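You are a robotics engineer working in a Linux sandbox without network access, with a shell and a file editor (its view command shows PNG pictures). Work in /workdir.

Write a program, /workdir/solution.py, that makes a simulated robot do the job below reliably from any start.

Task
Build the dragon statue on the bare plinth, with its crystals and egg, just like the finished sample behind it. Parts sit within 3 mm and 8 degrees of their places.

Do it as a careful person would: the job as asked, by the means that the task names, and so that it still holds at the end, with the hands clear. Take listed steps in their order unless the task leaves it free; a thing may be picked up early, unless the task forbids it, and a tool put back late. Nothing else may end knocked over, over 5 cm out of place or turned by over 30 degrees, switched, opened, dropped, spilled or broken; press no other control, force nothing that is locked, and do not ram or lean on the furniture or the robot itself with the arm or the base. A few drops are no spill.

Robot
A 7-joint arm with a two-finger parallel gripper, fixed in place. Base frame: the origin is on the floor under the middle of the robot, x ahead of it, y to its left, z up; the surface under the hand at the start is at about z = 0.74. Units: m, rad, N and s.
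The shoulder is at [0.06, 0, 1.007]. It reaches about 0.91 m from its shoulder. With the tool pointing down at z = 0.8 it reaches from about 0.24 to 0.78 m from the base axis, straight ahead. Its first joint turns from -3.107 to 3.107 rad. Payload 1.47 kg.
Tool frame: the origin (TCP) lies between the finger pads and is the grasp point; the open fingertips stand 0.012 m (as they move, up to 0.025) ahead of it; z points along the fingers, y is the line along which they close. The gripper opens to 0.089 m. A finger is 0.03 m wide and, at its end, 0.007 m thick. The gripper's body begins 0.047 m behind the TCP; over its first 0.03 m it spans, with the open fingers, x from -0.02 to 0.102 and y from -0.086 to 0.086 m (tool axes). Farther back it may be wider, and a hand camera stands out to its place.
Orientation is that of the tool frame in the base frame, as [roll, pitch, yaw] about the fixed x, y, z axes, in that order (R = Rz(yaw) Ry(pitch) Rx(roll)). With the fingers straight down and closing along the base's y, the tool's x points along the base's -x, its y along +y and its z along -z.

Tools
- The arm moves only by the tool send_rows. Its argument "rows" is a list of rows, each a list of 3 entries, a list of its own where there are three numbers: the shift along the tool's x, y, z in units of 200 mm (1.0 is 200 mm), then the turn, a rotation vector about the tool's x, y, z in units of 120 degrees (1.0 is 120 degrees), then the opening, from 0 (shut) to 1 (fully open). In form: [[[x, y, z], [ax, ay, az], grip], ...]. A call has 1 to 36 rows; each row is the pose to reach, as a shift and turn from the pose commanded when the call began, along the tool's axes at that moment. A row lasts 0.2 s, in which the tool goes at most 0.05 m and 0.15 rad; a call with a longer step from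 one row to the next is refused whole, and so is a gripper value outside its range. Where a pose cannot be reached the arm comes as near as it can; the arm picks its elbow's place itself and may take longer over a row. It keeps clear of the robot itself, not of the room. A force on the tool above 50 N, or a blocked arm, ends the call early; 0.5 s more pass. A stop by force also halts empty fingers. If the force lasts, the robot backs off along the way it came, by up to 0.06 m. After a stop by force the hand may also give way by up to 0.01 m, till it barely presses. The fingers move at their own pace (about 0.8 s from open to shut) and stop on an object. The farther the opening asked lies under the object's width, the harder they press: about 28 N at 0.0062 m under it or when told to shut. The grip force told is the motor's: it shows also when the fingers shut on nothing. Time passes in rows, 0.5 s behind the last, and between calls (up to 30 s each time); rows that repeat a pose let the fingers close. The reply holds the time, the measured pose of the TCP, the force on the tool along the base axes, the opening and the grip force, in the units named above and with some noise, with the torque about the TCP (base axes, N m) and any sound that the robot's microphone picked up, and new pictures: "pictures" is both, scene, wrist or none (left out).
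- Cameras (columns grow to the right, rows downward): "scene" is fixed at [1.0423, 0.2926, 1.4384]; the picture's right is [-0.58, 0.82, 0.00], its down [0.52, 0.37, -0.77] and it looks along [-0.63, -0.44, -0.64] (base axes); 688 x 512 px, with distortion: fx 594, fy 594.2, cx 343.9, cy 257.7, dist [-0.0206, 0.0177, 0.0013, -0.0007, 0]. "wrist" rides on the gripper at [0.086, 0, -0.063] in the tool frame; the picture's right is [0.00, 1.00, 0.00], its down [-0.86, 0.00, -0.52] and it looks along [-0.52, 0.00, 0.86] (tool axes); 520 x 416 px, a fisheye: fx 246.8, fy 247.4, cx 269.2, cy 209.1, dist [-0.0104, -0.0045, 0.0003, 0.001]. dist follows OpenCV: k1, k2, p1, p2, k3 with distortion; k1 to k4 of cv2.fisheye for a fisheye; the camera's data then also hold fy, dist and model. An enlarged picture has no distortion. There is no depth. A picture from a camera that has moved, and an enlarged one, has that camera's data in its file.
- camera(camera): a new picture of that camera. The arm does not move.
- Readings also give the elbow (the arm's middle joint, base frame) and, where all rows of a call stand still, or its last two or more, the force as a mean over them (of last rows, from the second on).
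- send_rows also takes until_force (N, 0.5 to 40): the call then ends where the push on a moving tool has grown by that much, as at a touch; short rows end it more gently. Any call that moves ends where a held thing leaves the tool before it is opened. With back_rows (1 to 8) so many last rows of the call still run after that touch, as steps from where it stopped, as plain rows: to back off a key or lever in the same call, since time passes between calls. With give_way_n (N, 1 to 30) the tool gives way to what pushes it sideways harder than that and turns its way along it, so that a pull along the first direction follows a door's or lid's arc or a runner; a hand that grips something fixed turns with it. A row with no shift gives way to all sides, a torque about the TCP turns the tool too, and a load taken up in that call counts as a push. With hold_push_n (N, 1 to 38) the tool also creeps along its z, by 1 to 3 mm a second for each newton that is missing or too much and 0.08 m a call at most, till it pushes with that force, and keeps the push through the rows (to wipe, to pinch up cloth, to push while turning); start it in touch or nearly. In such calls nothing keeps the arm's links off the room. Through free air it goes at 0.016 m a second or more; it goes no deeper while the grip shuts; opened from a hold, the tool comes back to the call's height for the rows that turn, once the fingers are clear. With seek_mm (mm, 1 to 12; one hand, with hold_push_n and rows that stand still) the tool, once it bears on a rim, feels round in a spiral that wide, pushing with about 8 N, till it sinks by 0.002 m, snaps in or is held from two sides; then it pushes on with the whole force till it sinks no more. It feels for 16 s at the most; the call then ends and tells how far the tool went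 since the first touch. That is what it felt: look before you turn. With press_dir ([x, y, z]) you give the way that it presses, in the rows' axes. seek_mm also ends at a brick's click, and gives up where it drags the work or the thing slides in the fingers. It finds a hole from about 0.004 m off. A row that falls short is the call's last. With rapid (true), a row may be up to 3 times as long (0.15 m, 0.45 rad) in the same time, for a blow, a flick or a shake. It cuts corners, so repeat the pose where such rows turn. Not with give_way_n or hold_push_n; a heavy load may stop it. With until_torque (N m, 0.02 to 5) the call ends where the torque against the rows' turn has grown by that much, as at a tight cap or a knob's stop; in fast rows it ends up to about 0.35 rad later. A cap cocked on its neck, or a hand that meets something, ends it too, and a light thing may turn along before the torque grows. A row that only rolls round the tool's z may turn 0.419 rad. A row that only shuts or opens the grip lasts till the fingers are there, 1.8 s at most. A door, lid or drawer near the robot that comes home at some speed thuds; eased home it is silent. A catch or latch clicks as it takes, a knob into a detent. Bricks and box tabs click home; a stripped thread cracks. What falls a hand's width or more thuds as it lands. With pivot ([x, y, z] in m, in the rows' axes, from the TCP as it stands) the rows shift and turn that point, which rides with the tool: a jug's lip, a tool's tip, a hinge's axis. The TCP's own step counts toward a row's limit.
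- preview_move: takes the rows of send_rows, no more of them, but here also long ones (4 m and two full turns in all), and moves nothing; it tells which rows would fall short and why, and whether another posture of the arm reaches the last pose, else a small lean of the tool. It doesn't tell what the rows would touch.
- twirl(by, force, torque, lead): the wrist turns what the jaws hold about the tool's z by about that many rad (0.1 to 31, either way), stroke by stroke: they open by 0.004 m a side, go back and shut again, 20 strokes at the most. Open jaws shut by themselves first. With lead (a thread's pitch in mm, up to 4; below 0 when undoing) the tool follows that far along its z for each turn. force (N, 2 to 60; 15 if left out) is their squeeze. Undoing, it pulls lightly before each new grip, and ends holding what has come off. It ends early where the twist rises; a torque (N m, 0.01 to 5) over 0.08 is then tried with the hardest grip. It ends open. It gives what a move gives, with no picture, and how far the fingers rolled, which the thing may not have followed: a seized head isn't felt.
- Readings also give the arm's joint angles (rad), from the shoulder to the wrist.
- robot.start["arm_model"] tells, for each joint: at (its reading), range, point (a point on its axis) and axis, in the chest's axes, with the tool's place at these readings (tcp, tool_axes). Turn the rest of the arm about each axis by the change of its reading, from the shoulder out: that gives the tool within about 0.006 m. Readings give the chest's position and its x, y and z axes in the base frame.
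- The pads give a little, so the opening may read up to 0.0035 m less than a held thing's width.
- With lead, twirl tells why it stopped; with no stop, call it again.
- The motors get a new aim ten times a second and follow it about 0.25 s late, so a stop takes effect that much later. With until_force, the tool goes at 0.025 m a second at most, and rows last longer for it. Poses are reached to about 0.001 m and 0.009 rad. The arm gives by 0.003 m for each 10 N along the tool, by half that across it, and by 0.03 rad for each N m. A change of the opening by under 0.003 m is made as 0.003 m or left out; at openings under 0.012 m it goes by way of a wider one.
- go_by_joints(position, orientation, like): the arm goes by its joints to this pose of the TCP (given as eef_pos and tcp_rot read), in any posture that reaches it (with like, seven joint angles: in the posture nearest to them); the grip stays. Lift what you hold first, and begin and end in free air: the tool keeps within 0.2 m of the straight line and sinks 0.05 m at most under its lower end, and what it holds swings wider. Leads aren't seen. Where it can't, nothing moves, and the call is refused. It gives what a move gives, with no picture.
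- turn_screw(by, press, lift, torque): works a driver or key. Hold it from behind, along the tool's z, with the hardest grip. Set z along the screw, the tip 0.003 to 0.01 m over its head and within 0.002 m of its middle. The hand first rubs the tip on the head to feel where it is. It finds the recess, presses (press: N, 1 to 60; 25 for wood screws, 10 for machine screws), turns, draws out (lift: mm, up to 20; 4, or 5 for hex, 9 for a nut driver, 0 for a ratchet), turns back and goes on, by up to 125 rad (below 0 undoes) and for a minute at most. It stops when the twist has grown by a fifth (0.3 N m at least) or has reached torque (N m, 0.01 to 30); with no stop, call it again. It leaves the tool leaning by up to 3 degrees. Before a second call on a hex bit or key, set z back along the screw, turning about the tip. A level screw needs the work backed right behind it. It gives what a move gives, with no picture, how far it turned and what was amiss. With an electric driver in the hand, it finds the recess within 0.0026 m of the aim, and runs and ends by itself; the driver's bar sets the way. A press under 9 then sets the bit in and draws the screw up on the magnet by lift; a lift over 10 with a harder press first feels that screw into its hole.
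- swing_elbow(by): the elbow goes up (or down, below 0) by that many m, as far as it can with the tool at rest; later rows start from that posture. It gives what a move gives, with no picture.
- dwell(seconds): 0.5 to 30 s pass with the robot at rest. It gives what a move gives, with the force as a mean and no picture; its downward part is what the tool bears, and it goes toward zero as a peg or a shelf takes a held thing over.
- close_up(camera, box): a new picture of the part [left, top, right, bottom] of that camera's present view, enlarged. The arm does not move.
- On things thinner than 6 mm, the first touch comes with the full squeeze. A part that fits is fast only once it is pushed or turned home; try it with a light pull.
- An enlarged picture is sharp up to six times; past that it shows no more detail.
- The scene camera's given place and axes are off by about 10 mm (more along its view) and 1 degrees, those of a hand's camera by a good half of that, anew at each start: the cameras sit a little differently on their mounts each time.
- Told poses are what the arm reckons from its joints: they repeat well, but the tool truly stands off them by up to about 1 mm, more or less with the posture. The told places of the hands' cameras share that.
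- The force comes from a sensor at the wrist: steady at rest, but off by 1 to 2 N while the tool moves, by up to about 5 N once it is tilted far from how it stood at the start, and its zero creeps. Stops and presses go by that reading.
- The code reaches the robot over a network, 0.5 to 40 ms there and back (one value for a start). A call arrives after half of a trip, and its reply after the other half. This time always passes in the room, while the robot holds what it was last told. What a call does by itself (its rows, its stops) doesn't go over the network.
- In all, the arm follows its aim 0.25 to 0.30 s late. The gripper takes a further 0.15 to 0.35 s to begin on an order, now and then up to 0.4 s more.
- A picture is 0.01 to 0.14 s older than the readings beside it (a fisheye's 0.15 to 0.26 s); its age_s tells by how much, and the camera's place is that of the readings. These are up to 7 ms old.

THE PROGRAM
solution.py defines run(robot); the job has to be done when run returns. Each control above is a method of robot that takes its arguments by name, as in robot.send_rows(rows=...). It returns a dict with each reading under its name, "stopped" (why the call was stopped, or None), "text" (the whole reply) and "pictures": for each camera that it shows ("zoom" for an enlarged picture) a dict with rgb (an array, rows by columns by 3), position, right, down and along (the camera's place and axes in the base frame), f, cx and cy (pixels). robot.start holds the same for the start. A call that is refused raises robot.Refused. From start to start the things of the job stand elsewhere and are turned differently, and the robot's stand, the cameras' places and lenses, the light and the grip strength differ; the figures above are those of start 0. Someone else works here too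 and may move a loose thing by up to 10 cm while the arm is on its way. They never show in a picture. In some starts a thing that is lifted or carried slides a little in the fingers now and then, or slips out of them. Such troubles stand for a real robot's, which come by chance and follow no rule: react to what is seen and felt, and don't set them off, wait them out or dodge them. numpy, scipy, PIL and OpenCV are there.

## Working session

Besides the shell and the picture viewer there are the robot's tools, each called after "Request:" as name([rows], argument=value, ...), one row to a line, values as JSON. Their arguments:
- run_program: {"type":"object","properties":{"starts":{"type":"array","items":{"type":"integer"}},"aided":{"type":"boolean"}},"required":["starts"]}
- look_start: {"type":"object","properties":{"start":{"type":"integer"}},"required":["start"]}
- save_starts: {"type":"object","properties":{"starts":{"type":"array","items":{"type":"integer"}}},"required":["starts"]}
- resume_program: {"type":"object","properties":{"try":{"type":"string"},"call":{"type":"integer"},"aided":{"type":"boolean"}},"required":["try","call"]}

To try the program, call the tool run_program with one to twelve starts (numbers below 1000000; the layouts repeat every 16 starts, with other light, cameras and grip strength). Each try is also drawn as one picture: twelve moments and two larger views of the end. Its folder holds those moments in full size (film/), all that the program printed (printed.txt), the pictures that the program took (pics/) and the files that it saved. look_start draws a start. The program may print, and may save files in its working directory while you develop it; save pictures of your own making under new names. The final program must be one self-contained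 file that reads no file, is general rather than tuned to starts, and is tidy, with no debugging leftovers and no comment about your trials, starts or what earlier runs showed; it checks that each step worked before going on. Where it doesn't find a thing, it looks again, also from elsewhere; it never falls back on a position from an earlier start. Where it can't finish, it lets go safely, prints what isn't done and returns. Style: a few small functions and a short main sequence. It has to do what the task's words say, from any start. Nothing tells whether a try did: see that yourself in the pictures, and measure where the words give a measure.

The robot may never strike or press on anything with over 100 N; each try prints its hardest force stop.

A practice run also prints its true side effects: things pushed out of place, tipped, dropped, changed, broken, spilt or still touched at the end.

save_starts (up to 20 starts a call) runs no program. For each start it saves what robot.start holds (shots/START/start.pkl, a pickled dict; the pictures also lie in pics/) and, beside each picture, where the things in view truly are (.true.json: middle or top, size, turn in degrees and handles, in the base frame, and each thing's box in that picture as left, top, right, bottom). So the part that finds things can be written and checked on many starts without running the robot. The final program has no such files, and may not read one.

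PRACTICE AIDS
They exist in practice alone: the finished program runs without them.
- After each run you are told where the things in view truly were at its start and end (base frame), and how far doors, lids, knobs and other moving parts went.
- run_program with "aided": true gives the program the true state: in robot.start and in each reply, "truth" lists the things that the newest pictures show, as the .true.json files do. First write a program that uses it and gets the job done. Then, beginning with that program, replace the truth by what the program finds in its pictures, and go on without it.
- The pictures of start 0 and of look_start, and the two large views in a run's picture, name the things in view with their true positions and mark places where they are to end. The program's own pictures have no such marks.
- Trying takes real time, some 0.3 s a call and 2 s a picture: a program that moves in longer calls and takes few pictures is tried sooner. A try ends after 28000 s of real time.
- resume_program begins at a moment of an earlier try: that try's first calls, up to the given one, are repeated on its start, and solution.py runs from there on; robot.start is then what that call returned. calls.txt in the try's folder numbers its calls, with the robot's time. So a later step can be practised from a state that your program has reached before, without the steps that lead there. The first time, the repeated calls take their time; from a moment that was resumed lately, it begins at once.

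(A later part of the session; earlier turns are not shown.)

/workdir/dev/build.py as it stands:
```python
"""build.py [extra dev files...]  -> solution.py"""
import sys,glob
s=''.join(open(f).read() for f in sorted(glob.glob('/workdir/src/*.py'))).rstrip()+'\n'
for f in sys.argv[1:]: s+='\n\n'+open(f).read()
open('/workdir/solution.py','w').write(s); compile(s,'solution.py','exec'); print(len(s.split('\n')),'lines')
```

```bash
cd /workdir; cat src/i_hand.py src/j_job.py; cat dev/t53.py dev/hooks.py dev/ex13.py
```

```text
# ---------------------------------------------------------------- picking and putting

GIVE = np.array([0.15, 0.15, 0.25]) * MM
PROBES = [(0, 0), (2.5, 0), (-2.5, 0), (0, 2.5), (0, -2.5), (2.5, 2.5), (-2.5, 2.5), (-2.5, -2.5), (2.5, -2.5)]


def holding(arm):
    return arm.width == 0 and arm.opening > 3 * MM


def relieve(arm, free):
    """Gives way to the force that has come on top of `free`."""
    arm.rest()
    arm.move(shifted(arm.aim, (arm.force - free) * GIVE))


def release(arm):
    arm.grip(max(arm.opening + RELEASE_PLAY, arm.width))
    if not arm.move(backed(arm.aim), step=0.015):
        arm.move(shifted(arm.aim, 0.04 * UP), step=0.02)


def pick(arm, scene, part, grasp):
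    """Closes the fingers on the part; tells whether they hold what they should.

    Shutting from wide open would drive their tips into the ground, so they first go only a little under the part's width."""
    tool = scene.poses[part.name] @ grasp.tool
    arm.width = min(grasp.width + PICK_PLAY, MAX_OPENING)
    if arm.travel(backed(tool), scene) or arm.move(tool, until_force=6):
        return False
    arm.trim(tool)
    free = arm.force
    if grasp.width > 0.03:
        arm.grip(grasp.width - 0.011)
        if arm.opening < grasp.width - 8 * MM:
            return False
    arm.grip(0)
    relieve(arm, free)
    return holding(arm) and abs(arm.opening - grasp.width) < 8 * MM


def carry(arm, others, part, grasp, tool):
    return arm.travel(tool, others, apply(inv(grasp.tool), part.surface[::7]))


def stage(arm, others, load):
    """Poses of the tool, one roll after another, in which the room camera sees the load against a plain ground."""
    view, size, roll = arm.room_camera.photograph(), norm(load, axis=1).max(), roll_of(arm.aim)
    busy = ((colour_map(view, others) > 0) | (tint(view.rgb, "gold") > 0.15)).astype(np.float32)
    rolls = np.clip(roll, -1.3, 1.3) + np.radians([75, 25, -25, -75]) * np.copysign(1, roll)
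    spots, options = apply(others.plinth, lattice((-0.2, -0.12, size), (0.2, 0.04, size + 0.2), 0.04).reshape(-1, 3)), []
    for spot in spots[others.tree.query(spots)[0] > size + 0.015]:
        sight = unit(view.eye - spot)
        lean = np.clip(np.arcsin(sight[2]) - 25 * DEG, 0, 28 * DEG) * unit(np.cross(-UP, sight))
        poses = [pose(spot, lean) @ hand((0, 0, 0), bearing(pose(spot)) - roll) for roll in rolls]
        ground = cv2.remap(busy, view.project(np.array([apply(T, load) for T in poses])), None, cv2.INTER_NEAREST, borderValue=2)
        options.append((ground.mean() + norm(spot - others.plinth[:3, 3]) / 2 + 10 * max(0.01 - spare_reach(poses[0]), 0), poses))
    options.sort(key=lambda option: option[0])
    return next((poses for _, poses in options if all(others.clearance(T, arm.opening, load) > 0.025 for T in poses)), [])


def fit_in_hand(part, grasp, pictures, others):
    """Fits the held part to the pictures: near where it should be, or else however it can have slid and swung."""
    pads, expected = pose((fingertip(grasp.width) - PAD[1]) * UP), inv(grasp.tool)
    slack = (5, 0.5, 8, 2, 10, 2) if grasp.risk == 0 else (5, 2, 8, 8, 10, 8)
    near = fit(part, expected, pictures, others, slack, pads, (6, 4, 2.5, 1.5, 1.5), held=True)
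    if near.share > CERTAIN:
        return near
    x, z, swing = lattice((-16, -8, -90), (16, 28, 90), (4, 4, 6)).reshape(-1, 3).T[..., None]
    guesses = pads @ pose((x * [1, 0, 0] + z * UP) * MM, swing * [0, DEG, 0]) @ inv(pads) @ expected
    order = np.argsort(-likeness(part, pictures, others, 0.01, held=True)(guesses))
    far = wide_fit(part, guesses[order], pictures, others, slack=np.multiply(slack, 1.5), frame=pads, held=True)
    if far.share < SURE:
        far = wide_fit(part, swarm(part, apply(expected, part.centre_of_mass), pictures, others, held=True), pictures, others, held=True)
    return far if far.score > 1.2 * near.score else near


def see_in_hand(arm, others, part, grasp):
    """The grasp as the room camera sees it, for the part may have slid or swung between the pads; None if it has slipped out."""
    load, best = apply(inv(grasp.tool), part.surface[::7]), Fit(inv(grasp.tool))
    for _ in range(2):
        pictures = [arm.room_camera.photograph(T[:3, 3], norm(load, axis=1).max() + 0.02)
                    for T in stage(arm, others, load) if holding(arm) and not arm.travel(T, others, load)]
        if not holding(arm):
            return None
        if len(pictures) > 1:
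            best = max(best, fit_in_hand(part, grasp, pictures, others), key=lambda result: result.share)
        if best.share > CERTAIN:
            break
    if best.share < SURE:
        return grasp
    distance, angle = apart(best.pose, inv(grasp.tool))
    unmoved = distance < 3 * MM and angle < 4 * DEG and grasp.risk == 0
    return Grasp(inv(halfway(best.pose, inv(grasp.tool)) if unmoved else best.pose), arm.opening, grasp.risk)


def sink(arm, seat, free):
    """Lowers the peg, giving way to side forces, till it goes no deeper; returns how far it stays above its seat."""
    before = np.inf
    while holding(arm):
        arm.move(at_height(arm.aim, seat[2, 3] - 8 * MM), step=1 * MM, until_force=3)
        if not 0.3 * MM < before - arm.tcp[2, 3] or arm.tcp[2, 3] < seat[2, 3] - 5 * MM:
            break
        before = arm.tcp[2, 3]
        arm.move(shifted(arm.aim, -2 * MM * UP))
        relieve(arm, free)
    return arm.tcp[2, 3] - seat[2, 3]


def plug_in(arm, part, grasp, place):
    """Feels the peg into the socket and presses it home lightly; tells whether it went in."""
    seat, length = at_height(place.pose, place.ground) @ grasp.tool, part.peg_length * MM
    for x, y in PROBES:
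        above = shifted(seat, apply(upright((0, 0, 0), yaw_of(seat)), [x * MM, y * MM, length + 5 * MM]))
        if arm.move(above, step=0.01, until_force=5):
            break
        arm.trim(above)
        free = arm.force
        left = sink(arm, seat, free)
        for twist in (4, -8, 13, -18):
            if length - 5 * MM < left < length - 1.5 * MM:
                axis = pose((arm.aim @ inv(grasp.tool))[:3, 3])
                arm.move(axis @ upright((0, 0, 0), twist * DEG) @ inv(axis) @ arm.aim)
                left = sink(arm, seat, free)
        if not holding(arm) or not -5 * MM < left < length + 3 * MM:
            break
        if left < length - 5 * MM:
            arm.move(shifted(arm.aim, -0.012 * UP), step=1 * MM, until_force=8)
            relieve(arm, free)
            return holding(arm)
        arm.move(at_height(arm.aim, seat[2, 3] + length + 5 * MM), step=5 * MM)
    return False


def set_down(arm, height=TABLE + 0.015):
    """Lowers what the hand holds till it touches, or the tool is at that height."""
    arm.move(at_height(arm.aim, height), step=4 * MM, until_force=3)


def lay_aside(arm, others, part, grasp):
    """Lays what the hand holds on the board, as far from other things as can be."""
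    spots = free_spots(others, 300)
    carry(arm, others, part, grasp, hand(spots[others.tree.query(spots)[0].argmax()] + 0.15 * UP, 0))
    set_down(arm)


def put(arm, others, part, grasp, place):
    """Puts the held part in the place, or else in the next best one; returns its pose if that was a socket."""
    failed = []
    while holding(arm) and (grasp := see_in_hand(arm, others, part, grasp)):
        if place.name != "board" or "board" in failed or not best_move(others, part, None, [place], [grasp]):
            if not (choice := plan(others, part, None, [grasp], failed)):
                return lay_aside(arm, others, part, grasp)
            place = choice[1]
        tool = place.pose @ grasp.tool
        if not carry(arm, others, part, grasp, shifted(tool, HOVER * UP)):
            if place.name == "board":
                return set_down(arm, tool[2, 3] - 2 * MM)
            if plug_in(arm, part, grasp, place):
                return at_height(place.pose, place.ground)
        failed.append(place.name)
        arm.move(shifted(arm.aim, HOVER * UP), step=0.015)
    return None


def move(arm, scene, part, missed):
    """Moves the part a step nearer to its goal; returns the scene as it then should be, without the part if its pose is unsure.

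    `missed` keeps the loose grasps that have failed since the part was last held."""
    others, start, end = scene.without(part.name), squared(scene, part, scene.poses[part.name]), None
    sets = ([grasp for grasp in grasps if not any(map(grasp.like, missed))] for grasps in grasp_sets(part, start))
    if not (choice := next(filter(None, (plan(others, part, start, grasps) for grasps in sets)), None)):
        raise Trouble(f"there is no way to take the {part.name}")
    if pick(arm, others.with_part(part.name, start), part, choice[0]):
        missed.clear()
        arm.move(shifted(arm.aim, 0.025 * UP), step=7 * MM)
        end = put(arm, others, part, *choice)
    elif choice[0].risk > 0:
        missed.append(choice[0])
    release(arm)
    return others if end is None else others.with_part(part.name, end)


# ---------------------------------------------------------------- the job

MOVES, PATIENCE = 14, 9000


def install(arm, scene, part):
    """Looks at the part and moves it, till it is seen in its place; returns the scene as last seen."""
    missed = []
    try:
        for done in range(MOVES + 1):
            scene = find(arm, scene, part)
            if done and not (scene.seated(part) and apart(scene.home(part), scene.poses[part.name])[0] < 2.5 * MM):
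                scene = follow_plinth(arm, scene, part.name)
            if scene.seated(part) or part.name not in scene.poses or done == MOVES or arm.time > PATIENCE:
                break
            scene = move(arm, scene, part, missed)
    except Trouble as trouble:
        print(trouble)
    return scene


def install_all(arm, scene, parts):
    """Installs the parts tier by tier; one that fails gets a second turn before the next tier comes in the hand's way."""
    for parent in ("plinth", "body", "neck"):
        todo = [part for part in parts if part.parent == parent and (parent == "plinth" or scene.seated(KIT[parent]))]
        for _ in range(2):
            for part in todo:
                scene = install(arm, scene, part)
            todo = [part for part in todo if not scene.seated(part)]
    return scene


def inspect(arm, scene):
    """The names of the parts that are not seen in their places; a part that carries another one is judged by that."""
    seated = [part for part in KIT.values() if scene.seated(part)]
    points = np.vstack([scene.plinth[:3, 3], *(apply(scene.poses[part.name], part.surface) for part in seated)])
    pictures, good = look_at(arm, scene, points, 8), [part.parent for part in seated]
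    for part in seated:
        result = fit(part, scene.poses[part.name], pictures, scene.without(part.name), slack=(3, 3, 3, 3, 3, 2), reaches=(4, 2.5, 1.5))
        good += [part.name] if result.share > 0.35 and scene.with_part(part.name, result.pose).seated(part) else []
    return [name for name in KIT if name not in good]


def build(arm):
    """Plugs in each part, inspects the statue and mends what is amiss; returns the names of the parts that are not in place."""
    scene, amiss = refine_plinth(arm, survey(arm, find_plinth(arm))), list(KIT)
    calibrate_room_camera(arm, scene)
    for _ in range(3):
        scene = install_all(arm, scene, [KIT[name] for name in amiss])
        if not (amiss := inspect(arm, scene)):
            break
    return [name for name in amiss if not scene.seated(KIT[name])]


def run(robot):
    arm = Arm(robot)
    try:
        amiss = build(arm)
        print("Not in place: " + ", ".join(amiss) if amiss else "The statue is built.")
    except (Trouble, robot.Refused) as trouble:
        print("The statue is not finished:", trouble)
    if holding(arm):
        set_down(arm)
        release(arm)
    arm.move(at_height(arm.aim, max(arm.aim[2, 3], TABLE + STATUE_HEIGHT + 0.13)))
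exec(open("/workdir/dev/plib.py").read())
for x in (.54,.59,.64,.69):
  for y in (-.09,-.14,-.19,-.24):
    pl=upright((x,y,.784),np.pi/2); s=f'{x} {y}'
    for name,part in KIT.items():
        sc=clean(name,pl); T=stands(pl)[name]; c=plan(sc,part,T,proper_grasps(part))
        s+=' '+name[:2]+(' NONE' if not c else f' {c[1].name[0]}{norm(lean_of(T@c[0].tool))/DEG:.0f}/{max(crowding(sc,part,T,c[0],PICK_PLAY),crowding(sc,part,c[1].pose,c[0],RELEASE_PLAY)):.0f}')
    print(s,flush=True)
import pickle, builtins, time, traceback
np.set_printoptions(precision=1, suppress=True, linewidth=200)
STATE = {'n': 0, 'reply': None, 'truth': {}}
def log(*a): builtins.print('%6.1f' % STATE.get('t', 0), *a, file=open('log.txt', 'a'))
def tname(n): return {'left wing': 'left dragon wing', 'right wing': 'right dragon wing'}.get(n, n if 'crystal' in n else 'dragon ' + n)
class Spy:
    def __init__(self, robot): self._r = robot
    def __getattr__(self, k):
        v = getattr(self._r, k)
        if k in ('start', 'Refused'): return v
        def call(**kw):
            try: r = v(**kw)
            except self._r.Refused as e: log('      REFUSED', k, {a: np.round(b, 2).tolist() for a, b in kw.items() if a not in ('rows', 'camera')}, 'q', STATE['reply'].get('joint angles'), str(e)[:300]); raise
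            STATE['reply'] = r; STATE['t'] = r.get('t', STATE.get('t', 0)); STATE['calls'] = STATE.get('calls', 0) + 1
            for t in r.get('truth') or []: STATE['truth'][t['name']] = dict(t, t=STATE['t'])
            if r.get('sound'): log('      SOUND', r['sound'])
            if r.get('stopped') and 'as much as was asked' not in r['stopped']: log('      STOP', k, r['stopped'][:150])
            return r
        return call
_photo = Camera.photograph
def photograph(self, centre=None, radius=None):
    p = _photo(self, centre, radius); STATE['n'] += 1; p.n = STATE['n']
    d = dict(p.lens, tcp=p.tcp, opening=p.opening, mount=p.mount, gains=self.gains, truth=STATE['reply'].get('truth'))
    d['rgb'] = cv2.imencode('.png', d['rgb'])[1]
    pickle.dump(d, open('p%03d.pkl' % STATE['n'], 'wb'))
    return p
Camera.photograph = photograph
def spy_on(name, show):
    f = globals()[name]
    def g(*a, **k):
        t = time.process_time(); r = f(*a, **k); s = show(r, *a, **k)
        if s: log(name, s, '(%.1fs)' % (time.process_time() - t))
        return r
    globals()[name] = g
spy_on('calibrate', lambda r, *a: f'{r[0][:3,3]/MM} {heading(r[0])/DEG:.2f} mount {r[1][:3,3]/MM} {turn_of(r[1])/DEG} share {r[2]:.2f}')
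spy_on('match_plinth', lambda r, p, c, span, *a: span > .1 and f'{r[0]:.2f} {r[1][:3,3]/MM} {heading(r[1])/DEG:.1f}')
_send = Arm.send
def send(self, path, **options):
    before = self.aim; stop = _send(self, path, **options)
    if stop == "the arm fell short":
        r = STATE['reply']
        log('      SHORT', 'from', before[:3, 3] / MM, 'roll %.2f' % roll_of(before), 'goal', path[-1][:3, 3] / MM, 'roll %.2f lean' % roll_of(path[-1]), lean_of(path[-1]) / DEG, 'spare %.0f' % (spare_reach(path[-1]) / MM),
            'at', self.tcp[:3, 3] / MM, 'roll %.2f' % roll_of(self.tcp), r['text'][:700].replace('\n', ' | '))
    return stop
Arm.send = send
OFFS = {'tail': (-9.4, 17.6, 19.5), 'egg': (0, 0, 11.6), 'short crystal': (0, 0, 13.9), 'tall crystal': (0, 0, 25), 'body': (2.1, 0, 29.4), 'neck': (2.7, 0, 18.1),
        'right wing': (-36.9, -21.6, 42.7), 'left wing': (-36.9, 22, 42.7), 'head': (5.3, 0, 16.1)}
CAP = 3000
def vs(part, T):
    t = STATE['truth'].get(tname(part.name))
    if T is None: return 'None; truth %s' % (t and (np.array(t['centre']) / MM, t['tilt']),)
    s = f'{T[:3,3]/MM} yaw {heading(T)/DEG:.0f} tilt {tilt_of(T)/DEG:.1f}'
    if t: s += f" | err {(apply(T, np.array(OFFS[part.name]) * MM) - t['centre'])/MM} true yaw {t['yaw']} tilt {t['tilt']} age {STATE['t']-t['t']:.0f}"
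    return s
def plain(r): return dict(floor=r.floor, poses=r.poses, blocks=r.blocks, clutter=r.clutter)
def keep(kind, **d):
    STATE['k'] = STATE.get('k', 0) + 1; pickle.dump(dict(d, t=STATE['t'], n=STATE['n'], call=STATE['calls']), open('k%03d_%s.pkl' % (STATE['k'], kind), 'wb')); return 'k%d' % STATE['k']
spy_on('locate', lambda r, arm, others, part, guess: f'{part.name} {r.share:.2f} {vs(part, r.pose)} p{STATE["n"]}')
spy_on('identify', lambda r, arm, others, part, lump: f'{part.name} {r.share:.2f} {vs(part, r.pose)} p{STATE["n"]} ' + keep('identify', others=plain(others), part=part.name, lump=lump, pose=r.pose))
spy_on('survey', lambda r, *a: ' '.join(f"{n}:{norm(apply(T, np.array(OFFS[n]) * MM) - STATE['truth'][tname(n)]['centre'])/MM:.1f}" if tname(n) in STATE['truth'] else n for n, T in r.poses.items()) + f' clutter {len(r.clutter)}')
def show_plan(r, others, part, start, grasps, failed=()):
    k = '' if all(g.risk == 0 for g in grasps) and r and r[1].name == 'goal' else keep('plan', others=plain(others), part=part.name, start=start, choice=r and (r[0].tool, r[0].width, r[1].pose))
    if not r: return 'NONE %s %s' % (failed, k)
    g, pl = r; a = pl.pose @ g.tool
    s = f'{pl.name} cost {pl.cost:.1f} rise {(pl.pose[2,3]-pl.ground)/MM:.0f} lean {norm(lean_of(a))/DEG:.0f} roll {roll_of(a):.1f} width {g.width/MM:.1f} risk {g.risk:.1f} {failed} {k}'
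    if start is not None: s += f' | pick lean {norm(lean_of(start @ g.tool))/DEG:.0f} roll {roll_of(start @ g.tool):.1f} of {len(grasps)}'
    return s
spy_on('plan', show_plan)
spy_on('pick', lambda r, arm, scene, part, grasp: f'{r} opening {arm.opening/MM:.1f} of {grasp.width/MM:.1f} call {STATE["calls"]}')
def show_fit(r, part, grasp, pictures, others):
    d = r.pose @ grasp.tool; tip = np.array([0, 0, -part.peg_length * MM])
    k = keep('hand', others=plain(others), part=part.name, tool=grasp.tool, width=grasp.width, risk=grasp.risk, pose=r.pose, pictures=[p.n for p in pictures])
    return f'{r.share:.2f} {r.hits} tip {(apply(r.pose, tip) - apply(inv(grasp.tool), tip))/MM} turn {turn_of(d)/DEG} open {pictures[-1].opening/MM:.1f} {vs(part, pictures[-1].tcp @ r.pose)} {k}'
spy_on('fit_in_hand', show_fit)
spy_on('see_in_hand', lambda r, *a: r is None and 'GONE')
_fit = fit
def fit(*a, **k):
    r = _fit(*a, **k)
    if STATE.get('inspect'): log('      inspect', a[0].name, '%.2f' % r.share, vs(a[0], r.pose), 'off', (inv(STATE['inspect'].home(a[0])) @ r.pose)[:3, 3] / MM)
    return r
spy_on('sink', lambda r, *a: '%.1f' % (r / MM))
spy_on('plug_in', lambda r, *a: str(r))
spy_on('set_down', lambda r, *a: str(r))
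spy_on('follow_plinth', lambda r, arm, scene, *a: f'moved {(r.plinth - scene.plinth)[:3,3]/MM} {wrap(heading(r.plinth)-heading(scene.plinth))/DEG:.1f}')
_inspect = inspect
def inspect(arm, scene):
    STATE['inspect'] = scene; r = _inspect(arm, scene); STATE['inspect'] = None; log('INSPECT', r); return r
class Capped(Exception): pass
_find = find
def find(arm, scene, part):
    if STATE['t'] > CAP: raise Capped()
    STATE['part'] = part.name
    return _find(arm, scene, part)
_install = install
def install(arm, scene, part):
    log('====', part.name, 'call', STATE.get('calls')); r = _install(arm, scene, part)
    pickle.dump((plain(r), arm.hand_camera.mount, arm.hand_camera.gains, arm.room_camera.mount, arm.room_camera.gains), open('after_%s.pkl' % part.name.replace(' ', '_'), 'wb'))
    if part.name in r.poses:
        d = inv(r.home(part)) @ r.poses[part.name]; log('  seated', r.seated(part), d[:3, 3] / MM, turn_of(d) / DEG, 'call', STATE['calls'])
    else: log('  LOST')
    return r
_run = run
def run(robot):
    try: _run(Spy(robot))
    except Exception: log(traceback.format_exc())
    log('END')
```

```bash
cd /workdir; python3 dev/build.py; wc -l solution.py; (time timeout 560 python3 dev/t53.py) 2>&1 | tail -25; nproc
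```

```text
1697 lines
1696 solution.py
0.54 -0.09 ta g0/0 eg g0/0 sh g0/0 ta g0/0 bo g0/0 ne g0/0 ri g0/0 le g0/8 he g0/1
0.54 -0.14 ta g0/0 eg g0/0 sh g0/0 ta g0/0 bo g0/0 ne g0/0 ri g0/0 le g0/8 he g0/1
0.54 -0.19 ta g0/0 eg g0/0 sh g0/0 ta g0/0 bo g0/0 ne g0/0 ri g0/0 le g0/8 he g0/1
0.54 -0.24 ta g0/0 eg g0/0 sh g0/0 ta g0/0 bo g0/0 ne g0/0 ri g0/0 le g0/8 he g0/1
0.59 -0.09 ta g0/0 eg g0/0 sh g0/0 ta g0/0 bo g0/0 ne g0/0 ri g0/0 le g0/8 he g0/1
0.59 -0.14 ta g0/0 eg g0/0 sh g0/0 ta g0/0 bo g0/0 ne g0/0 ri g0/0 le g0/8 he g0/1
0.59 -0.19 ta g0/0 eg g0/0 sh g0/0 ta g0/0 bo g0/0 ne g0/0 ri g0/0 le g0/8 he g0/1
0.59 -0.24 ta g0/0 eg g0/0 sh g0/0 ta g0/0 bo g0/0 ne g8/0 ri g5/0 le g0/8 he g0/1
0.64 -0.09 ta g0/0 eg g0/0 sh g0/0 ta g0/0 bo g0/0 ne g0/0 ri g0/0 le g2/7 he g0/1
0.64 -0.14 ta g0/0 eg g0/0 sh g0/0 ta g0/0 bo g0/0 ne g0/0 ri g5/0 le g2/7 he g0/1
0.64 -0.19 ta g0/0 eg g0/0 sh g0/0 ta g0/0 bo g0/0 ne g8/0 ri g10/0 le g2/7 he g0/1
0.64 -0.24 ta g0/0 eg g0/0 sh g0/0 ta g2/0 bo g0/0 ne g18/0 ri g15/0 le g2/7 he g0/1
0.69 -0.09 ta g0/0 eg g0/0 sh g0/0 ta g0/0 bo g0/0 ne g2/0 ri g10/0 le g12/8 he g0/1
0.69 -0.14 ta g0/0 eg g0/0 sh g0/0 ta g0/0 bo g0/0 ne g10/0 ri g15/0 le g10/8 he g0/1
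0.69 -0.19 ta g0/0 eg g0/0 sh g0/0 ta g2/0 bo g0/0 ne g20/0 ri g23/0 le g8/8 he g0/1
0.69 -0.24 ta g0/0 eg g0/0 sh g0/0 ta g12/0 bo g0/0 ne g30/0 ri g28/0 le g8/8 he g0/1

real	0m18.360s
user	0m19.177s
sys	0m0.218s
2
```

Request:
run_program(starts=[150,151,152,153,154,155,156,157,158,159,160,161])

```text
start 150: the program ran to its end; ended at 1186 s after 732 calls; force stops 0; side effects: none; picture: runs/034_start150/film.png
truly, at the start (base frame, m): dragon body middle [0.485, 0.012, 0.803], turned -90.0 degrees; dragon tail middle [0.483, -0.369, 0.793], turned -90.0 degrees; tall crystal middle [0.48, -0.48, 0.799], turned -90.0 degrees; short crystal middle [0.58, 0.1, 0.788], turned -90.0 degrees; dragon egg middle [0.48, 0.105, 0.785], turned -90.0 degrees; right dragon wing middle [0.661, -0.396, 0.817], turned -90.0 degrees; left dragon wing middle [0.663, 0.034, 0.817], turned -90.0 degrees; dragon neck middle [0.578, -0.46, 0.792], turned 0.0 degrees; dragon head middle [0.57, -0.005, 0.79], turned -90.0 degrees; bare dragon plinth middle [0.59, -0.19, 0.77], turned -90.0 degrees; figurine board middle [0.57, -0.19, 0.764], turned -90.0 degrees; red patch plug middle [0.652, 0.214, 0.747], turned 180.0 degrees; red patch plug middle [0.738, 0.214, 0.747], turned 180.0 degrees; sample dragon statue middle [0.836, -0.032, 0.841], turned -92.0 degrees
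truly, at the end (base frame, m): dragon body middle [0.601, -0.188, 0.813], turned -90.0 degrees; dragon tail middle [0.584, -0.266, 0.803], turned -90.0 degrees; tall crystal middle [0.629, -0.113, 0.809], turned -90.0 degrees; short crystal middle [0.552, -0.113, 0.798], turned -90.0 degrees; dragon egg middle [0.545, -0.179, 0.795], turned -90.0 degrees; right dragon wing middle [0.637, -0.235, 0.899], turned -90.0 degrees; left dragon wing middle [0.565, -0.234, 0.899], turned -90.0 degrees; dragon neck middle [0.601, -0.168, 0.876], turned -91.0 degrees; dragon head middle [0.6, -0.156, 0.924], turned -89.0 degrees; bare dragon plinth middle [0.59, -0.19, 0.77], turned -90.0 degrees; figurine board middle [0.57, -0.19, 0.764], turned -90.0 degrees
truly, parts that move: reel deck zero button slides from 0 (shut) to 2 (open) mm: -0 at the start, -0 to -0 on the way, -0 at the end; reel deck stop button slides from 0 (shut) to 2 (open) mm: -0 at the start, -0 to -0 on the way, -0 at the end; reel deck play button slides from 0 (shut) to 2 (open) mm: -0 at the start, -0 to -0 on the way, -0 at the end; reel deck wind button slides from 0 (shut) to 2 (open) mm: -0 at the start, -0 to -0 on the way, -0 at the end
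The statue is built.

start 151: the program ran to its end; ended at 1401 s after 944 calls; force stops 0; side effects: none; picture: runs/034_start151/film.png
truly, at the start (base frame, m): dragon body middle [0.535, 0.012, 0.803], turned -90.0 degrees; dragon tail middle [0.533, -0.369, 0.793], turned -90.0 degrees; tall crystal middle [0.53, -0.48, 0.799], turned -90.0 degrees; short crystal middle [0.63, 0.1, 0.788], turned -90.0 degrees; dragon egg middle [0.53, 0.105, 0.785], turned -90.0 degrees; right dragon wing middle [0.711, -0.396, 0.817], turned -90.0 degrees; left dragon wing middle [0.713, 0.034, 0.817], turned -90.0 degrees; dragon neck middle [0.628, -0.46, 0.792], turned 0.0 degrees; dragon head middle [0.62, -0.005, 0.79], turned -90.0 degrees; reel deck rewind button middle [0.44, 0.475, 0.894], slid to -0.0 (shut 0.0, open 0.002); reel deck wind button middle [0.482, 0.475, 0.894], slid to -0.0 (shut 0.0, open 0.002); reel deck play button middle [0.524, 0.475, 0.894], slid to -0.0 (shut 0.0, open 0.002); red patch plug middle [0.702, 0.214, 0.747], turned 180.0 degrees; reel deck stop button middle [0.566, 0.475, 0.894], slid to -0.0 (shut 0.0, open 0.002); reel deck zero button middle [0.608, 0.475, 0.894], slid to -0.0 (shut 0.0, open 0.002); red patch plug middle [0.788, 0.214, 0.747], turned 180.0 degrees
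truly, at the end (base frame, m): dragon body middle [0.65, -0.187, 0.813], turned -90.0 degrees; dragon tail middle [0.634, -0.265, 0.803], turned -89.0 degrees; tall crystal middle [0.678, -0.111, 0.809], turned -89.0 degrees; short crystal middle [0.602, -0.111, 0.798], turned -89.0 degrees; dragon egg middle [0.594, -0.177, 0.795], turned -90.0 degrees; right dragon wing middle [0.687, -0.233, 0.899], turned -90.0 degrees; left dragon wing middle [0.614, -0.233, 0.899], turned -90.0 degrees; dragon neck middle [0.65, -0.166, 0.876], turned -89.0 degrees; dragon head middle [0.65, -0.155, 0.924], turned -89.0 degrees; bare dragon plinth middle [0.64, -0.19, 0.77], turned -90.0 degrees; figurine board middle [0.62, -0.19, 0.764], turned -90.0 degrees
truly, parts that move: reel deck rewind button slides from 0 (shut) to 2 (open) mm: -0 at the start, -0 to -0 on the way, -0 at the end; reel deck wind button slides from 0 (shut) to 2 (open) mm: -0 at the start, -0 to -0 on the way, -0 at the end; reel deck play button slides from 0 (shut) to 2 (open) mm: -0 at the start, -0 to -0 on the way, -0 at the end; reel deck stop button slides from 0 (shut) to 2 (open) mm: -0 at the start, -0 to -0 on the way, -0 at the end; reel deck zero button slides from 0 (shut) to 2 (open) mm: -0 at the start, -0 to -0 on the way, -0 at the end
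The statue is built.

start 152: the program ran to its end; ended at 1082 s after 677 calls; force stops 0; side effects: none; picture: runs/034_start152/film.png
truly, at the start (base frame, m): dragon body middle [0.535, 0.012, 0.803], turned -90.0 degrees; dragon tail middle [0.533, -0.369, 0.793], turned -90.0 degrees; tall crystal middle [0.53, -0.48, 0.799], turned -90.0 degrees; short crystal middle [0.63, 0.1, 0.788], turned -90.0 degrees; dragon egg middle [0.53, 0.105, 0.785], turned -90.0 degrees; right dragon wing middle [0.711, -0.396, 0.817], turned -90.0 degrees; left dragon wing middle [0.713, 0.034, 0.817], turned -90.0 degrees; dragon neck middle [0.628, -0.46, 0.792], turned 0.0 degrees; dragon head middle [0.62, -0.005, 0.79], turned -90.0 degrees; reel deck rewind button middle [0.44, 0.475, 0.894], slid to -0.0 (shut 0.0, open 0.002); reel deck wind button middle [0.482, 0.475, 0.894], slid to -0.0 (shut 0.0, open 0.002)
truly, at the end (base frame, m): dragon body middle [0.65, -0.188, 0.813], turned -90.0 degrees; dragon tail middle [0.633, -0.265, 0.803], turned -90.0 degrees; tall crystal middle [0.678, -0.112, 0.809], turned -91.0 degrees; short crystal middle [0.602, -0.112, 0.798], turned -90.0 degrees; dragon egg middle [0.594, -0.178, 0.795], turned -90.0 degrees; right dragon wing middle [0.686, -0.234, 0.899], turned -90.0 degrees; left dragon wing middle [0.613, -0.234, 0.899], turned -90.0 degrees; dragon neck middle [0.649, -0.168, 0.876], turned -90.0 degrees; dragon head middle [0.65, -0.156, 0.924], turned -93.0 degrees; bare dragon plinth middle [0.64, -0.19, 0.77], turned -90.0 degrees; figurine board middle [0.62, -0.19, 0.764], turned -90.0 degrees
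truly, parts that move: reel deck rewind button slides from 0 (shut) to 2 (open) mm: -0 at the start, -0 to -0 on the way, -0 at the end; reel deck wind button slides from 0 (shut) to 2 (open) mm: -0 at the start, -0 to -0 on the way, -0 at the end; reel deck play button slides from 0 (shut) to 2 (open) mm: -0 at the start, -0 to -0 on the way, -0 at the end; reel deck stop button slides from 0 (shut) to 2 (open) mm: -0 at the start, -0 to -0 on the way, -0 at the end; reel deck zero button slides from 0 (shut) to 2 (open) mm: -0 at the start, -0 to -0 on the way, -0 at the end
The statue is built.

start 153: the program ran to its end; ended at 1052 s after 655 calls; force stops 0; side effects: none; picture: runs/034_start153/film.png
truly, at the start (base frame, m): dragon body middle [0.585, 0.012, 0.803], turned -90.0 degrees; dragon tail middle [0.583, -0.369, 0.793], turned -90.0 degrees; tall crystal middle [0.58, -0.48, 0.799], turned -90.0 degrees; short crystal middle [0.68, 0.1, 0.788], turned -90.0 degrees; dragon egg middle [0.58, 0.105, 0.785], turned -90.0 degrees; right dragon wing middle [0.762, -0.396, 0.817], turned -90.0 degrees; left dragon wing middle [0.763, 0.034, 0.817], turned -90.0 degrees; dragon neck middle [0.678, -0.46, 0.792], turned 0.0 degrees; dragon head middle [0.67, -0.004, 0.79], turned -90.0 degrees; bare dragon plinth middle [0.69, -0.19, 0.77], turned -90.0 degrees; figurine board middle [0.67, -0.19, 0.764], turned -90.0 degrees
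truly, at the end (base frame, m): dragon body middle [0.7, -0.187, 0.813], turned -90.0 degrees; dragon tail middle [0.684, -0.265, 0.803], turned -90.0 degrees; tall crystal middle [0.728, -0.112, 0.809], turned -90.0 degrees; short crystal middle [0.652, -0.112, 0.798], turned -90.0 degrees; dragon egg middle [0.645, -0.178, 0.795], turned -90.0 degrees; right dragon wing middle [0.736, -0.233, 0.899], turned -90.0 degrees; left dragon wing middle [0.664, -0.233, 0.899], turned -90.0 degrees; dragon neck middle [0.7, -0.167, 0.876], turned -90.0 degrees; dragon head middle [0.7, -0.155, 0.924], turned -89.0 degrees; bare dragon plinth middle [0.69, -0.19, 0.77], turned -90.0 degrees; figurine board middle [0.67, -0.19, 0.764], turned -90.0 degrees
truly, parts that move: reel deck stop button slides from 0 (shut) to 2 (open) mm: -0 at the start, -0 to -0 on the way, -0 at the end; reel deck zero button slides from 0 (shut) to 2 (open) mm: -0 at the start, -0 to -0 on the way, -0 at the end
The statue is built.

start 154: the program ran to its end; ended at 1106 s after 729 calls; force stops 0; side effects: none; picture: runs/034_start154/film.png
truly, at the start (base frame, m): dragon body middle [0.535, 0.062, 0.803], turned -90.0 degrees; dragon tail middle [0.533, -0.319, 0.793], turned -90.0 degrees; tall crystal middle [0.53, -0.43, 0.799], turned -90.0 degrees; short crystal middle [0.63, 0.15, 0.788], turned -90.0 degrees; dragon egg middle [0.53, 0.155, 0.785], turned -90.0 degrees; right dragon wing middle [0.711, -0.346, 0.817], turned -90.0 degrees; left dragon wing middle [0.714, 0.084, 0.817], turned -90.0 degrees; dragon neck middle [0.628, -0.41, 0.792], turned 0.0 degrees; dragon head middle [0.62, 0.045, 0.79], turned -90.0 degrees; bare dragon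 plinth middle [0.64, -0.14, 0.77], turned -90.0 degrees; figurine board middle [0.62, -0.14, 0.764], turned -90.0 degrees
truly, at the end (base frame, m): dragon body middle [0.65, -0.138, 0.813], turned -90.0 degrees; dragon tail middle [0.633, -0.216, 0.803], turned -90.0 degrees; tall crystal middle [0.678, -0.062, 0.809], turned -90.0 degrees; short crystal middle [0.602, -0.062, 0.798], turned -90.0 degrees; dragon egg middle [0.594, -0.128, 0.795], turned -88.0 degrees; right dragon wing middle [0.686, -0.184, 0.899], turned -90.0 degrees; left dragon wing middle [0.613, -0.184, 0.899], turned -90.0 degrees; dragon neck middle [0.649, -0.117, 0.876], turned -88.0 degrees; dragon head middle [0.649, -0.105, 0.924], turned -89.0 degrees; bare dragon plinth middle [0.64, -0.14, 0.77], turned -90.0 degrees; figurine board middle [0.62, -0.14, 0.764], turned -90.0 degrees
truly, parts that move: reel deck zero button slides from 0 (shut) to 2 (open) mm: -0 at the start, -0 to -0 on the way, -0 at the end; reel deck stop button slides from 0 (shut) to 2 (open) mm: -0 at the start, -0 to -0 on the way, -0 at the end; reel deck play button slides from 0 (shut) to 2 (open) mm: -0 at the start, -0 to -0 on the way, -0 at the end; reel deck wind button slides from 0 (shut) to 2 (open) mm: -0 at the start, -0 to -0 on the way, -0 at the end
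The statue is built.

start 155: the program ran to its end; ended at 1167 s after 749 calls; force stops 0; side effects: none; picture: runs/034_start155/film.png
truly, at the start (base frame, m): dragon body middle [0.485, 0.012, 0.803], turned -90.0 degrees; dragon tail middle [0.483, -0.369, 0.793], turned -90.0 degrees; tall crystal middle [0.48, -0.48, 0.799], turned -90.0 degrees; short crystal middle [0.58, 0.1, 0.788], turned -90.0 degrees; dragon egg middle [0.48, 0.105, 0.785], turned -90.0 degrees; right dragon wing middle [0.662, -0.396, 0.817], turned -90.0 degrees; left dragon wing middle [0.663, 0.034, 0.817], turned -90.0 degrees; dragon neck middle [0.578, -0.46, 0.792], turned 0.0 degrees; dragon head middle [0.57, -0.004, 0.79], turned -90.0 degrees; bare dragon plinth middle [0.59, -0.19, 0.77], turned -90.0 degrees; figurine board middle [0.57, -0.19, 0.764], turned -90.0 degrees
truly, at the end (base frame, m): dragon body middle [0.6, -0.188, 0.813], turned -90.0 degrees; dragon tail middle [0.583, -0.265, 0.803], turned -90.0 degrees; tall crystal middle [0.628, -0.112, 0.809], turned -90.0 degrees; short crystal middle [0.552, -0.112, 0.798], turned -90.0 degrees; dragon egg middle [0.544, -0.178, 0.795], turned -90.0 degrees; right dragon wing middle [0.637, -0.234, 0.899], turned -90.0 degrees; left dragon wing middle [0.565, -0.234, 0.899], turned -90.0 degrees; dragon neck middle [0.6, -0.167, 0.876], turned -89.0 degrees; dragon head middle [0.599, -0.155, 0.924], turned -88.0 degrees; bare dragon plinth middle [0.59, -0.19, 0.77], turned -90.0 degrees; figurine board middle [0.57, -0.19, 0.764], turned -90.0 degrees
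truly, parts that move: reel deck zero button slides from 0 (shut) to 2 (open) mm: -0 at the start, -0 to -0 on the way, -0 at the end; reel deck stop button slides from 0 (shut) to 2 (open) mm: -0 at the start, -0 to -0 on the way, -0 at the end; reel deck play button slides from 0 (shut) to 2 (open) mm: -0 at the start, -0 to -0 on the way, -0 at the end; reel deck wind button slides from 0 (shut) to 2 (open) mm: -0 at the start, -0 to -0 on the way, -0 at the end
The statue is built.

start 156: the program ran to its end; ended at 1082 s after 673 calls; force stops 0; side effects: none; picture: runs/034_start156/film.png
truly, at the start (base frame, m): dragon body middle [0.585, 0.012, 0.803], turned -90.0 degrees; dragon tail middle [0.583, -0.369, 0.793], turned -90.0 degrees; tall crystal middle [0.58, -0.48, 0.799], turned -90.0 degrees; short crystal middle [0.68, 0.1, 0.788], turned -90.0 degrees; dragon egg middle [0.58, 0.105, 0.785], turned -90.0 degrees; right dragon wing middle [0.761, -0.396, 0.817], turned -90.0 degrees; left dragon wing middle [0.763, 0.034, 0.817], turned -90.0 degrees; dragon neck middle [0.678, -0.46, 0.792], turned 0.0 degrees; dragon head middle [0.67, -0.005, 0.79], turned -90.0 degrees
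truly, at the end (base frame, m): dragon body middle [0.7, -0.188, 0.813], turned -90.0 degrees; dragon tail middle [0.683, -0.265, 0.803], turned -90.0 degrees; tall crystal middle [0.728, -0.113, 0.809], turned -91.0 degrees; short crystal middle [0.652, -0.112, 0.798], turned -90.0 degrees; dragon egg middle [0.644, -0.178, 0.795], turned -90.0 degrees; right dragon wing middle [0.736, -0.235, 0.899], turned -90.0 degrees; left dragon wing middle [0.663, -0.234, 0.899], turned -90.0 degrees; dragon neck middle [0.7, -0.167, 0.876], turned -91.0 degrees; dragon head middle [0.7, -0.156, 0.924], turned -90.0 degrees; bare dragon plinth middle [0.69, -0.19, 0.77], turned -90.0 degrees; figurine board middle [0.67, -0.19, 0.764], turned -90.0 degrees
truly, parts that move: reel deck stop button slides from 0 (shut) to 2 (open) mm: -0 at the start, -0 to -0 on the way, -0 at the end; reel deck zero button slides from 0 (shut) to 2 (open) mm: -0 at the start, -0 to -0 on the way, -0 at the end
The statue is built.

start 157: the program ran to its end; ended at 1048 s after 654 calls; force stops 0; side effects: none; picture: runs/034_start157/film.png
truly, at the start (base frame, m): dragon body middle [0.535, 0.012, 0.803], turned -90.0 degrees; dragon tail middle [0.533, -0.369, 0.793], turned -90.0 degrees; tall crystal middle [0.53, -0.48, 0.799], turned -90.0 degrees; short crystal middle [0.63, 0.1, 0.788], turned -90.0 degrees; dragon egg middle [0.53, 0.105, 0.785], turned -90.0 degrees; right dragon wing middle [0.711, -0.396, 0.817], turned -90.0 degrees; left dragon wing middle [0.713, 0.034, 0.817], turned -90.0 degrees; dragon neck middle [0.628, -0.46, 0.792], turned 0.0 degrees; dragon head middle [0.62, -0.005, 0.79], turned -90.0 degrees; reel deck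 rewind button middle [0.44, 0.475, 0.894], slid to -0.0 (shut 0.0, open 0.002); red patch plug middle [0.702, 0.214, 0.747], turned 180.0 degrees; reel deck wind button middle [0.482, 0.475, 0.894], slid to -0.0 (shut 0.0, open 0.002); reel deck play button middle [0.524, 0.475, 0.894], slid to -0.0 (shut 0.0, open 0.002); reel deck stop button middle [0.566, 0.475, 0.894], slid to -0.0 (shut 0.0, open 0.002); reel deck zero button middle [0.608, 0.475, 0.894], slid to -0.0 (shut 0.0, open 0.002); bare dragon plinth middle [0.64, -0.19, 0.77], turned -90.0 degrees
truly, at the end (base frame, m): dragon body middle [0.65, -0.188, 0.813], turned -90.0 degrees; dragon tail middle [0.633, -0.265, 0.803], turned -90.0 degrees; tall crystal middle [0.678, -0.112, 0.809], turned -90.0 degrees; short crystal middle [0.602, -0.112, 0.798], turned -90.0 degrees; dragon egg middle [0.594, -0.178, 0.795], turned -90.0 degrees; right dragon wing middle [0.686, -0.234, 0.899], turned -90.0 degrees; left dragon wing middle [0.613, -0.234, 0.899], turned -90.0 degrees; dragon neck middle [0.65, -0.167, 0.876], turned -90.0 degrees; dragon head middle [0.649, -0.155, 0.924], turned -89.0 degrees; bare dragon plinth middle [0.64, -0.19, 0.77], turned -90.0 degrees; figurine board middle [0.62, -0.19, 0.764], turned -90.0 degrees
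truly, parts that move: reel deck rewind button slides from 0 (shut) to 2 (open) mm: -0 at the start, -0 to -0 on the way, -0 at the end; reel deck wind button slides from 0 (shut) to 2 (open) mm: -0 at the start, -0 to -0 on the way, -0 at the end; reel deck play button slides from 0 (shut) to 2 (open) mm: -0 at the start, -0 to -0 on the way, -0 at the end; reel deck stop button slides from 0 (shut) to 2 (open) mm: -0 at the start, -0 to -0 on the way, -0 at the end; reel deck zero button slides from 0 (shut) to 2 (open) mm: -0 at the start, -0 to -0 on the way, -0 at the end
The statue is built.

start 158: the program ran to its end; ended at 1198 s after 755 calls; force stops 0; side effects: none; picture: runs/034_start158/film.png
truly, at the start (base frame, m): dragon body middle [0.585, 0.062, 0.803], turned -90.0 degrees; dragon tail middle [0.583, -0.319, 0.793], turned -90.0 degrees; tall crystal middle [0.58, -0.43, 0.799], turned -90.0 degrees; short crystal middle [0.68, 0.15, 0.788], turned -90.0 degrees; dragon egg middle [0.58, 0.155, 0.785], turned -90.0 degrees; right dragon wing middle [0.761, -0.346, 0.817], turned -90.0 degrees; left dragon wing middle [0.764, 0.084, 0.817], turned -90.0 degrees; dragon neck middle [0.678, -0.41, 0.792], turned 0.0 degrees; dragon head middle [0.67, 0.045, 0.79], turned -90.0 degrees; bare dragon plinth middle [0.69, -0.14, 0.77], turned -90.0 degrees; figurine board middle [0.67, -0.14, 0.764], turned -90.0 degrees
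truly, at the end (base frame, m): dragon body middle [0.699, -0.139, 0.813], turned -90.0 degrees; dragon tail middle [0.683, -0.216, 0.803], turned -90.0 degrees; tall crystal middle [0.728, -0.063, 0.809], turned -91.0 degrees; short crystal middle [0.652, -0.063, 0.798], turned -90.0 degrees; dragon egg middle [0.644, -0.129, 0.795], turned -90.0 degrees; right dragon wing middle [0.736, -0.185, 0.899], turned -90.0 degrees; left dragon wing middle [0.663, -0.185, 0.899], turned -90.0 degrees; dragon neck middle [0.699, -0.118, 0.876], turned -90.0 degrees; dragon head middle [0.699, -0.107, 0.924], turned -89.0 degrees; bare dragon plinth middle [0.69, -0.141, 0.77], turned -90.0 degrees; figurine board middle [0.67, -0.14, 0.764], turned -90.0 degrees; sample dragon statue middle [0.949, -0.07, 0.841], turned -105.0 degrees
truly, parts that move: reel deck stop button slides from 0 (shut) to 2 (open) mm: -0 at the start, -0 to -0 on the way, -0 at the end; reel deck play button slides from 0 (shut) to 2 (open) mm: -0 at the start, -0 to -0 on the way, -0 at the end; reel deck zero button slides from 0 (shut) to 2 (open) mm: -0 at the start, -0 to -0 on the way, -0 at the end
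The statue is built.

start 159: the program ran to its end; ended at 1092 s after 677 calls; force stops 0; side effects: none; picture: runs/034_start159/film.png
truly, at the start (base frame, m): dragon body middle [0.435, 0.012, 0.803], turned -90.0 degrees; dragon tail middle [0.433, -0.369, 0.793], turned -90.0 degrees; tall crystal middle [0.43, -0.48, 0.799], turned -90.0 degrees; short crystal middle [0.53, 0.1, 0.788], turned -90.0 degrees; dragon egg middle [0.43, 0.105, 0.785], turned -90.0 degrees; right dragon wing middle [0.612, -0.396, 0.817], turned -90.0 degrees; left dragon wing middle [0.613, 0.034, 0.817], turned -90.0 degrees; dragon neck middle [0.528, -0.46, 0.792], turned 0.0 degrees; dragon head middle [0.52, -0.004, 0.79], turned -90.0 degrees; bare dragon plinth middle [0.54, -0.19, 0.77], turned -90.0 degrees; figurine board middle [0.52, -0.19, 0.764], turned -90.0 degrees
truly, at the end (base frame, m): dragon body middle [0.55, -0.188, 0.813], turned -90.0 degrees; dragon tail middle [0.534, -0.265, 0.803], turned -90.0 degrees; tall crystal middle [0.579, -0.112, 0.809], turned -90.0 degrees; short crystal middle [0.503, -0.112, 0.798], turned -90.0 degrees; dragon egg middle [0.495, -0.178, 0.795], turned -90.0 degrees; right dragon wing middle [0.586, -0.234, 0.899], turned -90.0 degrees; left dragon wing middle [0.514, -0.234, 0.899], turned -90.0 degrees; dragon neck middle [0.551, -0.167, 0.876], turned -90.0 degrees; dragon head middle [0.551, -0.155, 0.924], turned -90.0 degrees; bare dragon plinth middle [0.54, -0.19, 0.77], turned -90.0 degrees; figurine board middle [0.52, -0.19, 0.764], turned -90.0 degrees; sample dragon statue middle [0.782, 0.028, 0.841], turned -95.0 degrees
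truly, parts that move: reel deck stop button slides from 0 (shut) to 2 (open) mm: -0 at the start, -0 to -0 on the way, -0 at the end; reel deck zero button slides from 0 (shut) to 2 (open) mm: -0 at the start, -0 to -0 on the way, -0 at the end
The statue is built.

start 160: the program ran to its end; ended at 1036 s after 655 calls; force stops 0; side effects: none; picture: runs/034_start160/film.png
truly, at the start (base frame, m): dragon body middle [0.535, 0.062, 0.803], turned -90.0 degrees; dragon tail middle [0.533, -0.319, 0.793], turned -90.0 degrees; tall crystal middle [0.53, -0.43, 0.799], turned -90.0 degrees; short crystal middle [0.63, 0.15, 0.788], turned -90.0 degrees; dragon egg middle [0.53, 0.155, 0.785], turned -90.0 degrees; right dragon wing middle [0.711, -0.346, 0.817], turned -90.0 degrees; left dragon wing middle [0.714, 0.084, 0.817], turned -90.0 degrees; dragon neck middle [0.628, -0.41, 0.792], turned 0.0 degrees; dragon head middle [0.62, 0.045, 0.79], turned -90.0 degrees; reel deck rewind button middle [0.44, 0.525, 0.894], slid to -0.0 (shut 0.0, open 0.002); reel deck wind button middle [0.482, 0.525, 0.894], slid to -0.0 (shut 0.0, open 0.002); reel deck play button middle [0.524, 0.525, 0.894], slid to -0.0 (shut 0.0, open 0.002); reel deck stop button middle [0.566, 0.525, 0.894], slid to -0.0 (shut 0.0, open 0.002); red patch plug middle [0.702, 0.264, 0.747], turned 180.0 degrees; reel deck zero button middle [0.608, 0.525, 0.894], slid to -0.0 (shut 0.0, open 0.002)
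truly, at the end (base frame, m): dragon body middle [0.65, -0.138, 0.813], turned -91.0 degrees; dragon tail middle [0.634, -0.216, 0.803], turned -90.0 degrees; tall crystal middle [0.678, -0.062, 0.809], turned -90.0 degrees; short crystal middle [0.603, -0.062, 0.798], turned -90.0 degrees; dragon egg middle [0.595, -0.128, 0.795], turned -90.0 degrees; right dragon wing middle [0.686, -0.185, 0.899], turned -91.0 degrees; left dragon wing middle [0.614, -0.183, 0.899], turned -91.0 degrees; dragon neck middle [0.651, -0.117, 0.876], turned -90.0 degrees; dragon head middle [0.651, -0.106, 0.924], turned -90.0 degrees; bare dragon plinth middle [0.64, -0.14, 0.77], turned -90.0 degrees; figurine board middle [0.62, -0.14, 0.764], turned -90.0 degrees
truly, parts that move: reel deck rewind button slides from 0 (shut) to 2 (open) mm: -0 at the start, -0 to -0 on the way, -0 at the end; reel deck wind button slides from 0 (shut) to 2 (open) mm: -0 at the start, -0 to -0 on the way, -0 at the end; reel deck play button slides from 0 (shut) to 2 (open) mm: -0 at the start, -0 to -0 on the way, -0 at the end; reel deck stop button slides from 0 (shut) to 2 (open) mm: -0 at the start, -0 to -0 on the way, -0 at the end; reel deck zero button slides from 0 (shut) to 2 (open) mm: -0 at the start, -0 to -0 on the way, -0 at the end
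The statue is built.

start 161: the program ran to its end; ended at 1055 s after 666 calls; force stops 0; side effects: none; picture: runs/034_start161/film.png
truly, at the start (base frame, m): dragon body middle [0.485, 0.012, 0.803], turned -90.0 degrees; dragon tail middle [0.483, -0.369, 0.793], turned -90.0 degrees; tall crystal middle [0.48, -0.48, 0.799], turned -90.0 degrees; short crystal middle [0.58, 0.1, 0.788], turned -90.0 degrees; dragon egg middle [0.48, 0.105, 0.785], turned -90.0 degrees; right dragon wing middle [0.662, -0.396, 0.817], turned -90.0 degrees; left dragon wing middle [0.663, 0.034, 0.817], turned -90.0 degrees; dragon neck middle [0.578, -0.46, 0.792], turned 0.0 degrees; dragon head middle [0.57, -0.004, 0.79], turned -90.0 degrees; bare dragon plinth middle [0.59, -0.19, 0.77], turned -90.0 degrees; figurine board middle [0.57, -0.19, 0.764], turned -90.0 degrees
truly, at the end (base frame, m): dragon body middle [0.601, -0.188, 0.813], turned -91.0 degrees; dragon tail middle [0.584, -0.266, 0.803], turned -90.0 degrees; tall crystal middle [0.629, -0.112, 0.809], turned -90.0 degrees; short crystal middle [0.553, -0.112, 0.798], turned -90.0 degrees; dragon egg middle [0.545, -0.178, 0.795], turned -90.0 degrees; right dragon wing middle [0.636, -0.235, 0.899], turned -91.0 degrees; left dragon wing middle [0.564, -0.233, 0.899], turned -91.0 degrees; dragon neck middle [0.601, -0.167, 0.876], turned -91.0 degrees; dragon head middle [0.601, -0.156, 0.924], turned -91.0 degrees; bare dragon plinth middle [0.591, -0.19, 0.77], turned -90.0 degrees; figurine board middle [0.57, -0.19, 0.764], turned -90.0 degrees
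The statue is built.
```

```bash
cd /workdir; cp solution.py dev/solution_run034.py; rm -rf dev/src_run034; cp -r src dev/src_run034; ls runs/034_start151; cat runs/034_start151/printed.txt; head -30 runs/034_start151/calls.txt; grep -il "thud" runs/034_start*/calls.txt; cat dev/sheet.py
```

```text
calls.txt
film
film.png
pics
printed.txt
solution.py
The statue is built.
1 0.9 s send_rows
2 4.3 s go_by_joints
3 5.4 s send_rows
4 6.4 s dwell
5 6.4 s camera
6 8.3 s send_rows
7 9.3 s dwell
8 9.3 s close_up
9 11.6 s send_rows
10 12.6 s dwell
11 12.6 s close_up
12 15.4 s send_rows
13 16.4 s dwell
14 16.4 s close_up
15 18.3 s send_rows
16 19.3 s dwell
17 19.4 s close_up
18 25.7 s send_rows
19 26.7 s dwell
20 26.7 s close_up
21 28.6 s send_rows
22 29.7 s dwell
23 29.7 s close_up
24 33.2 s send_rows
25 34.2 s dwell
26 34.2 s camera
27 36.1 s send_rows
28 37.2 s dwell
29 37.2 s camera
30 43.5 s send_rows
"""sheet.py run t0 t1 [every] [cols] [size] [which]: contact sheet of the program's own pictures"""
import sys,glob,json,os,cv2,numpy as np
R='/workdir/runs/'+sys.argv[1]; t0,t1=float(sys.argv[2]),float(sys.argv[3]); ev=int(sys.argv[4]) if len(sys.argv)>4 else 1
cols=int(sys.argv[5]) if len(sys.argv)>5 else 8; S=int(sys.argv[6]) if len(sys.argv)>6 else 200; which=sys.argv[7] if len(sys.argv)>7 else 'all'
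fs=sorted((f for f in glob.glob(R+'/pics/*.png') if not os.path.basename(f).startswith('000_')),key=lambda f:int(os.path.basename(f).split('_')[0]))
calls=[l.split() for l in open(R+'/calls.txt') if l.split()[-1] in('camera','close_up')]
print(len(fs),len(calls))
ims=[]
for f,c in zip(fs,calls):
    t=float(c[1])
    if not t0<=t<=t1: continue
    room=json.load(open(f[:-3]+'json'))['position'][2]>1.38
    if which=='room' and not room or which=='hand' and room: continue
    ims.append((f,t,c[0]))
out=[]
for f,t,n in ims[::ev]:
    im=cv2.imread(f); k=S/max(im.shape); im=cv2.resize((255*(im/255.)**.7).astype(np.uint8),None,fx=k,fy=k,interpolation=cv2.INTER_AREA)
    im=np.pad(im,((0,S-im.shape[0]),(0,S-im.shape[1]),(0,0))); cv2.putText(im,'%.0f c%s'%(t,n),(2,12),0,.42,(0,255,255),1); out.append(im)
print(len(out))
while len(out)%cols: out.append(out[0]*0)
cv2.imwrite('/workdir/v/sheet.png',np.vstack([np.hstack(out[r:r+cols]) for r in range(0,len(out),cols)]))
```

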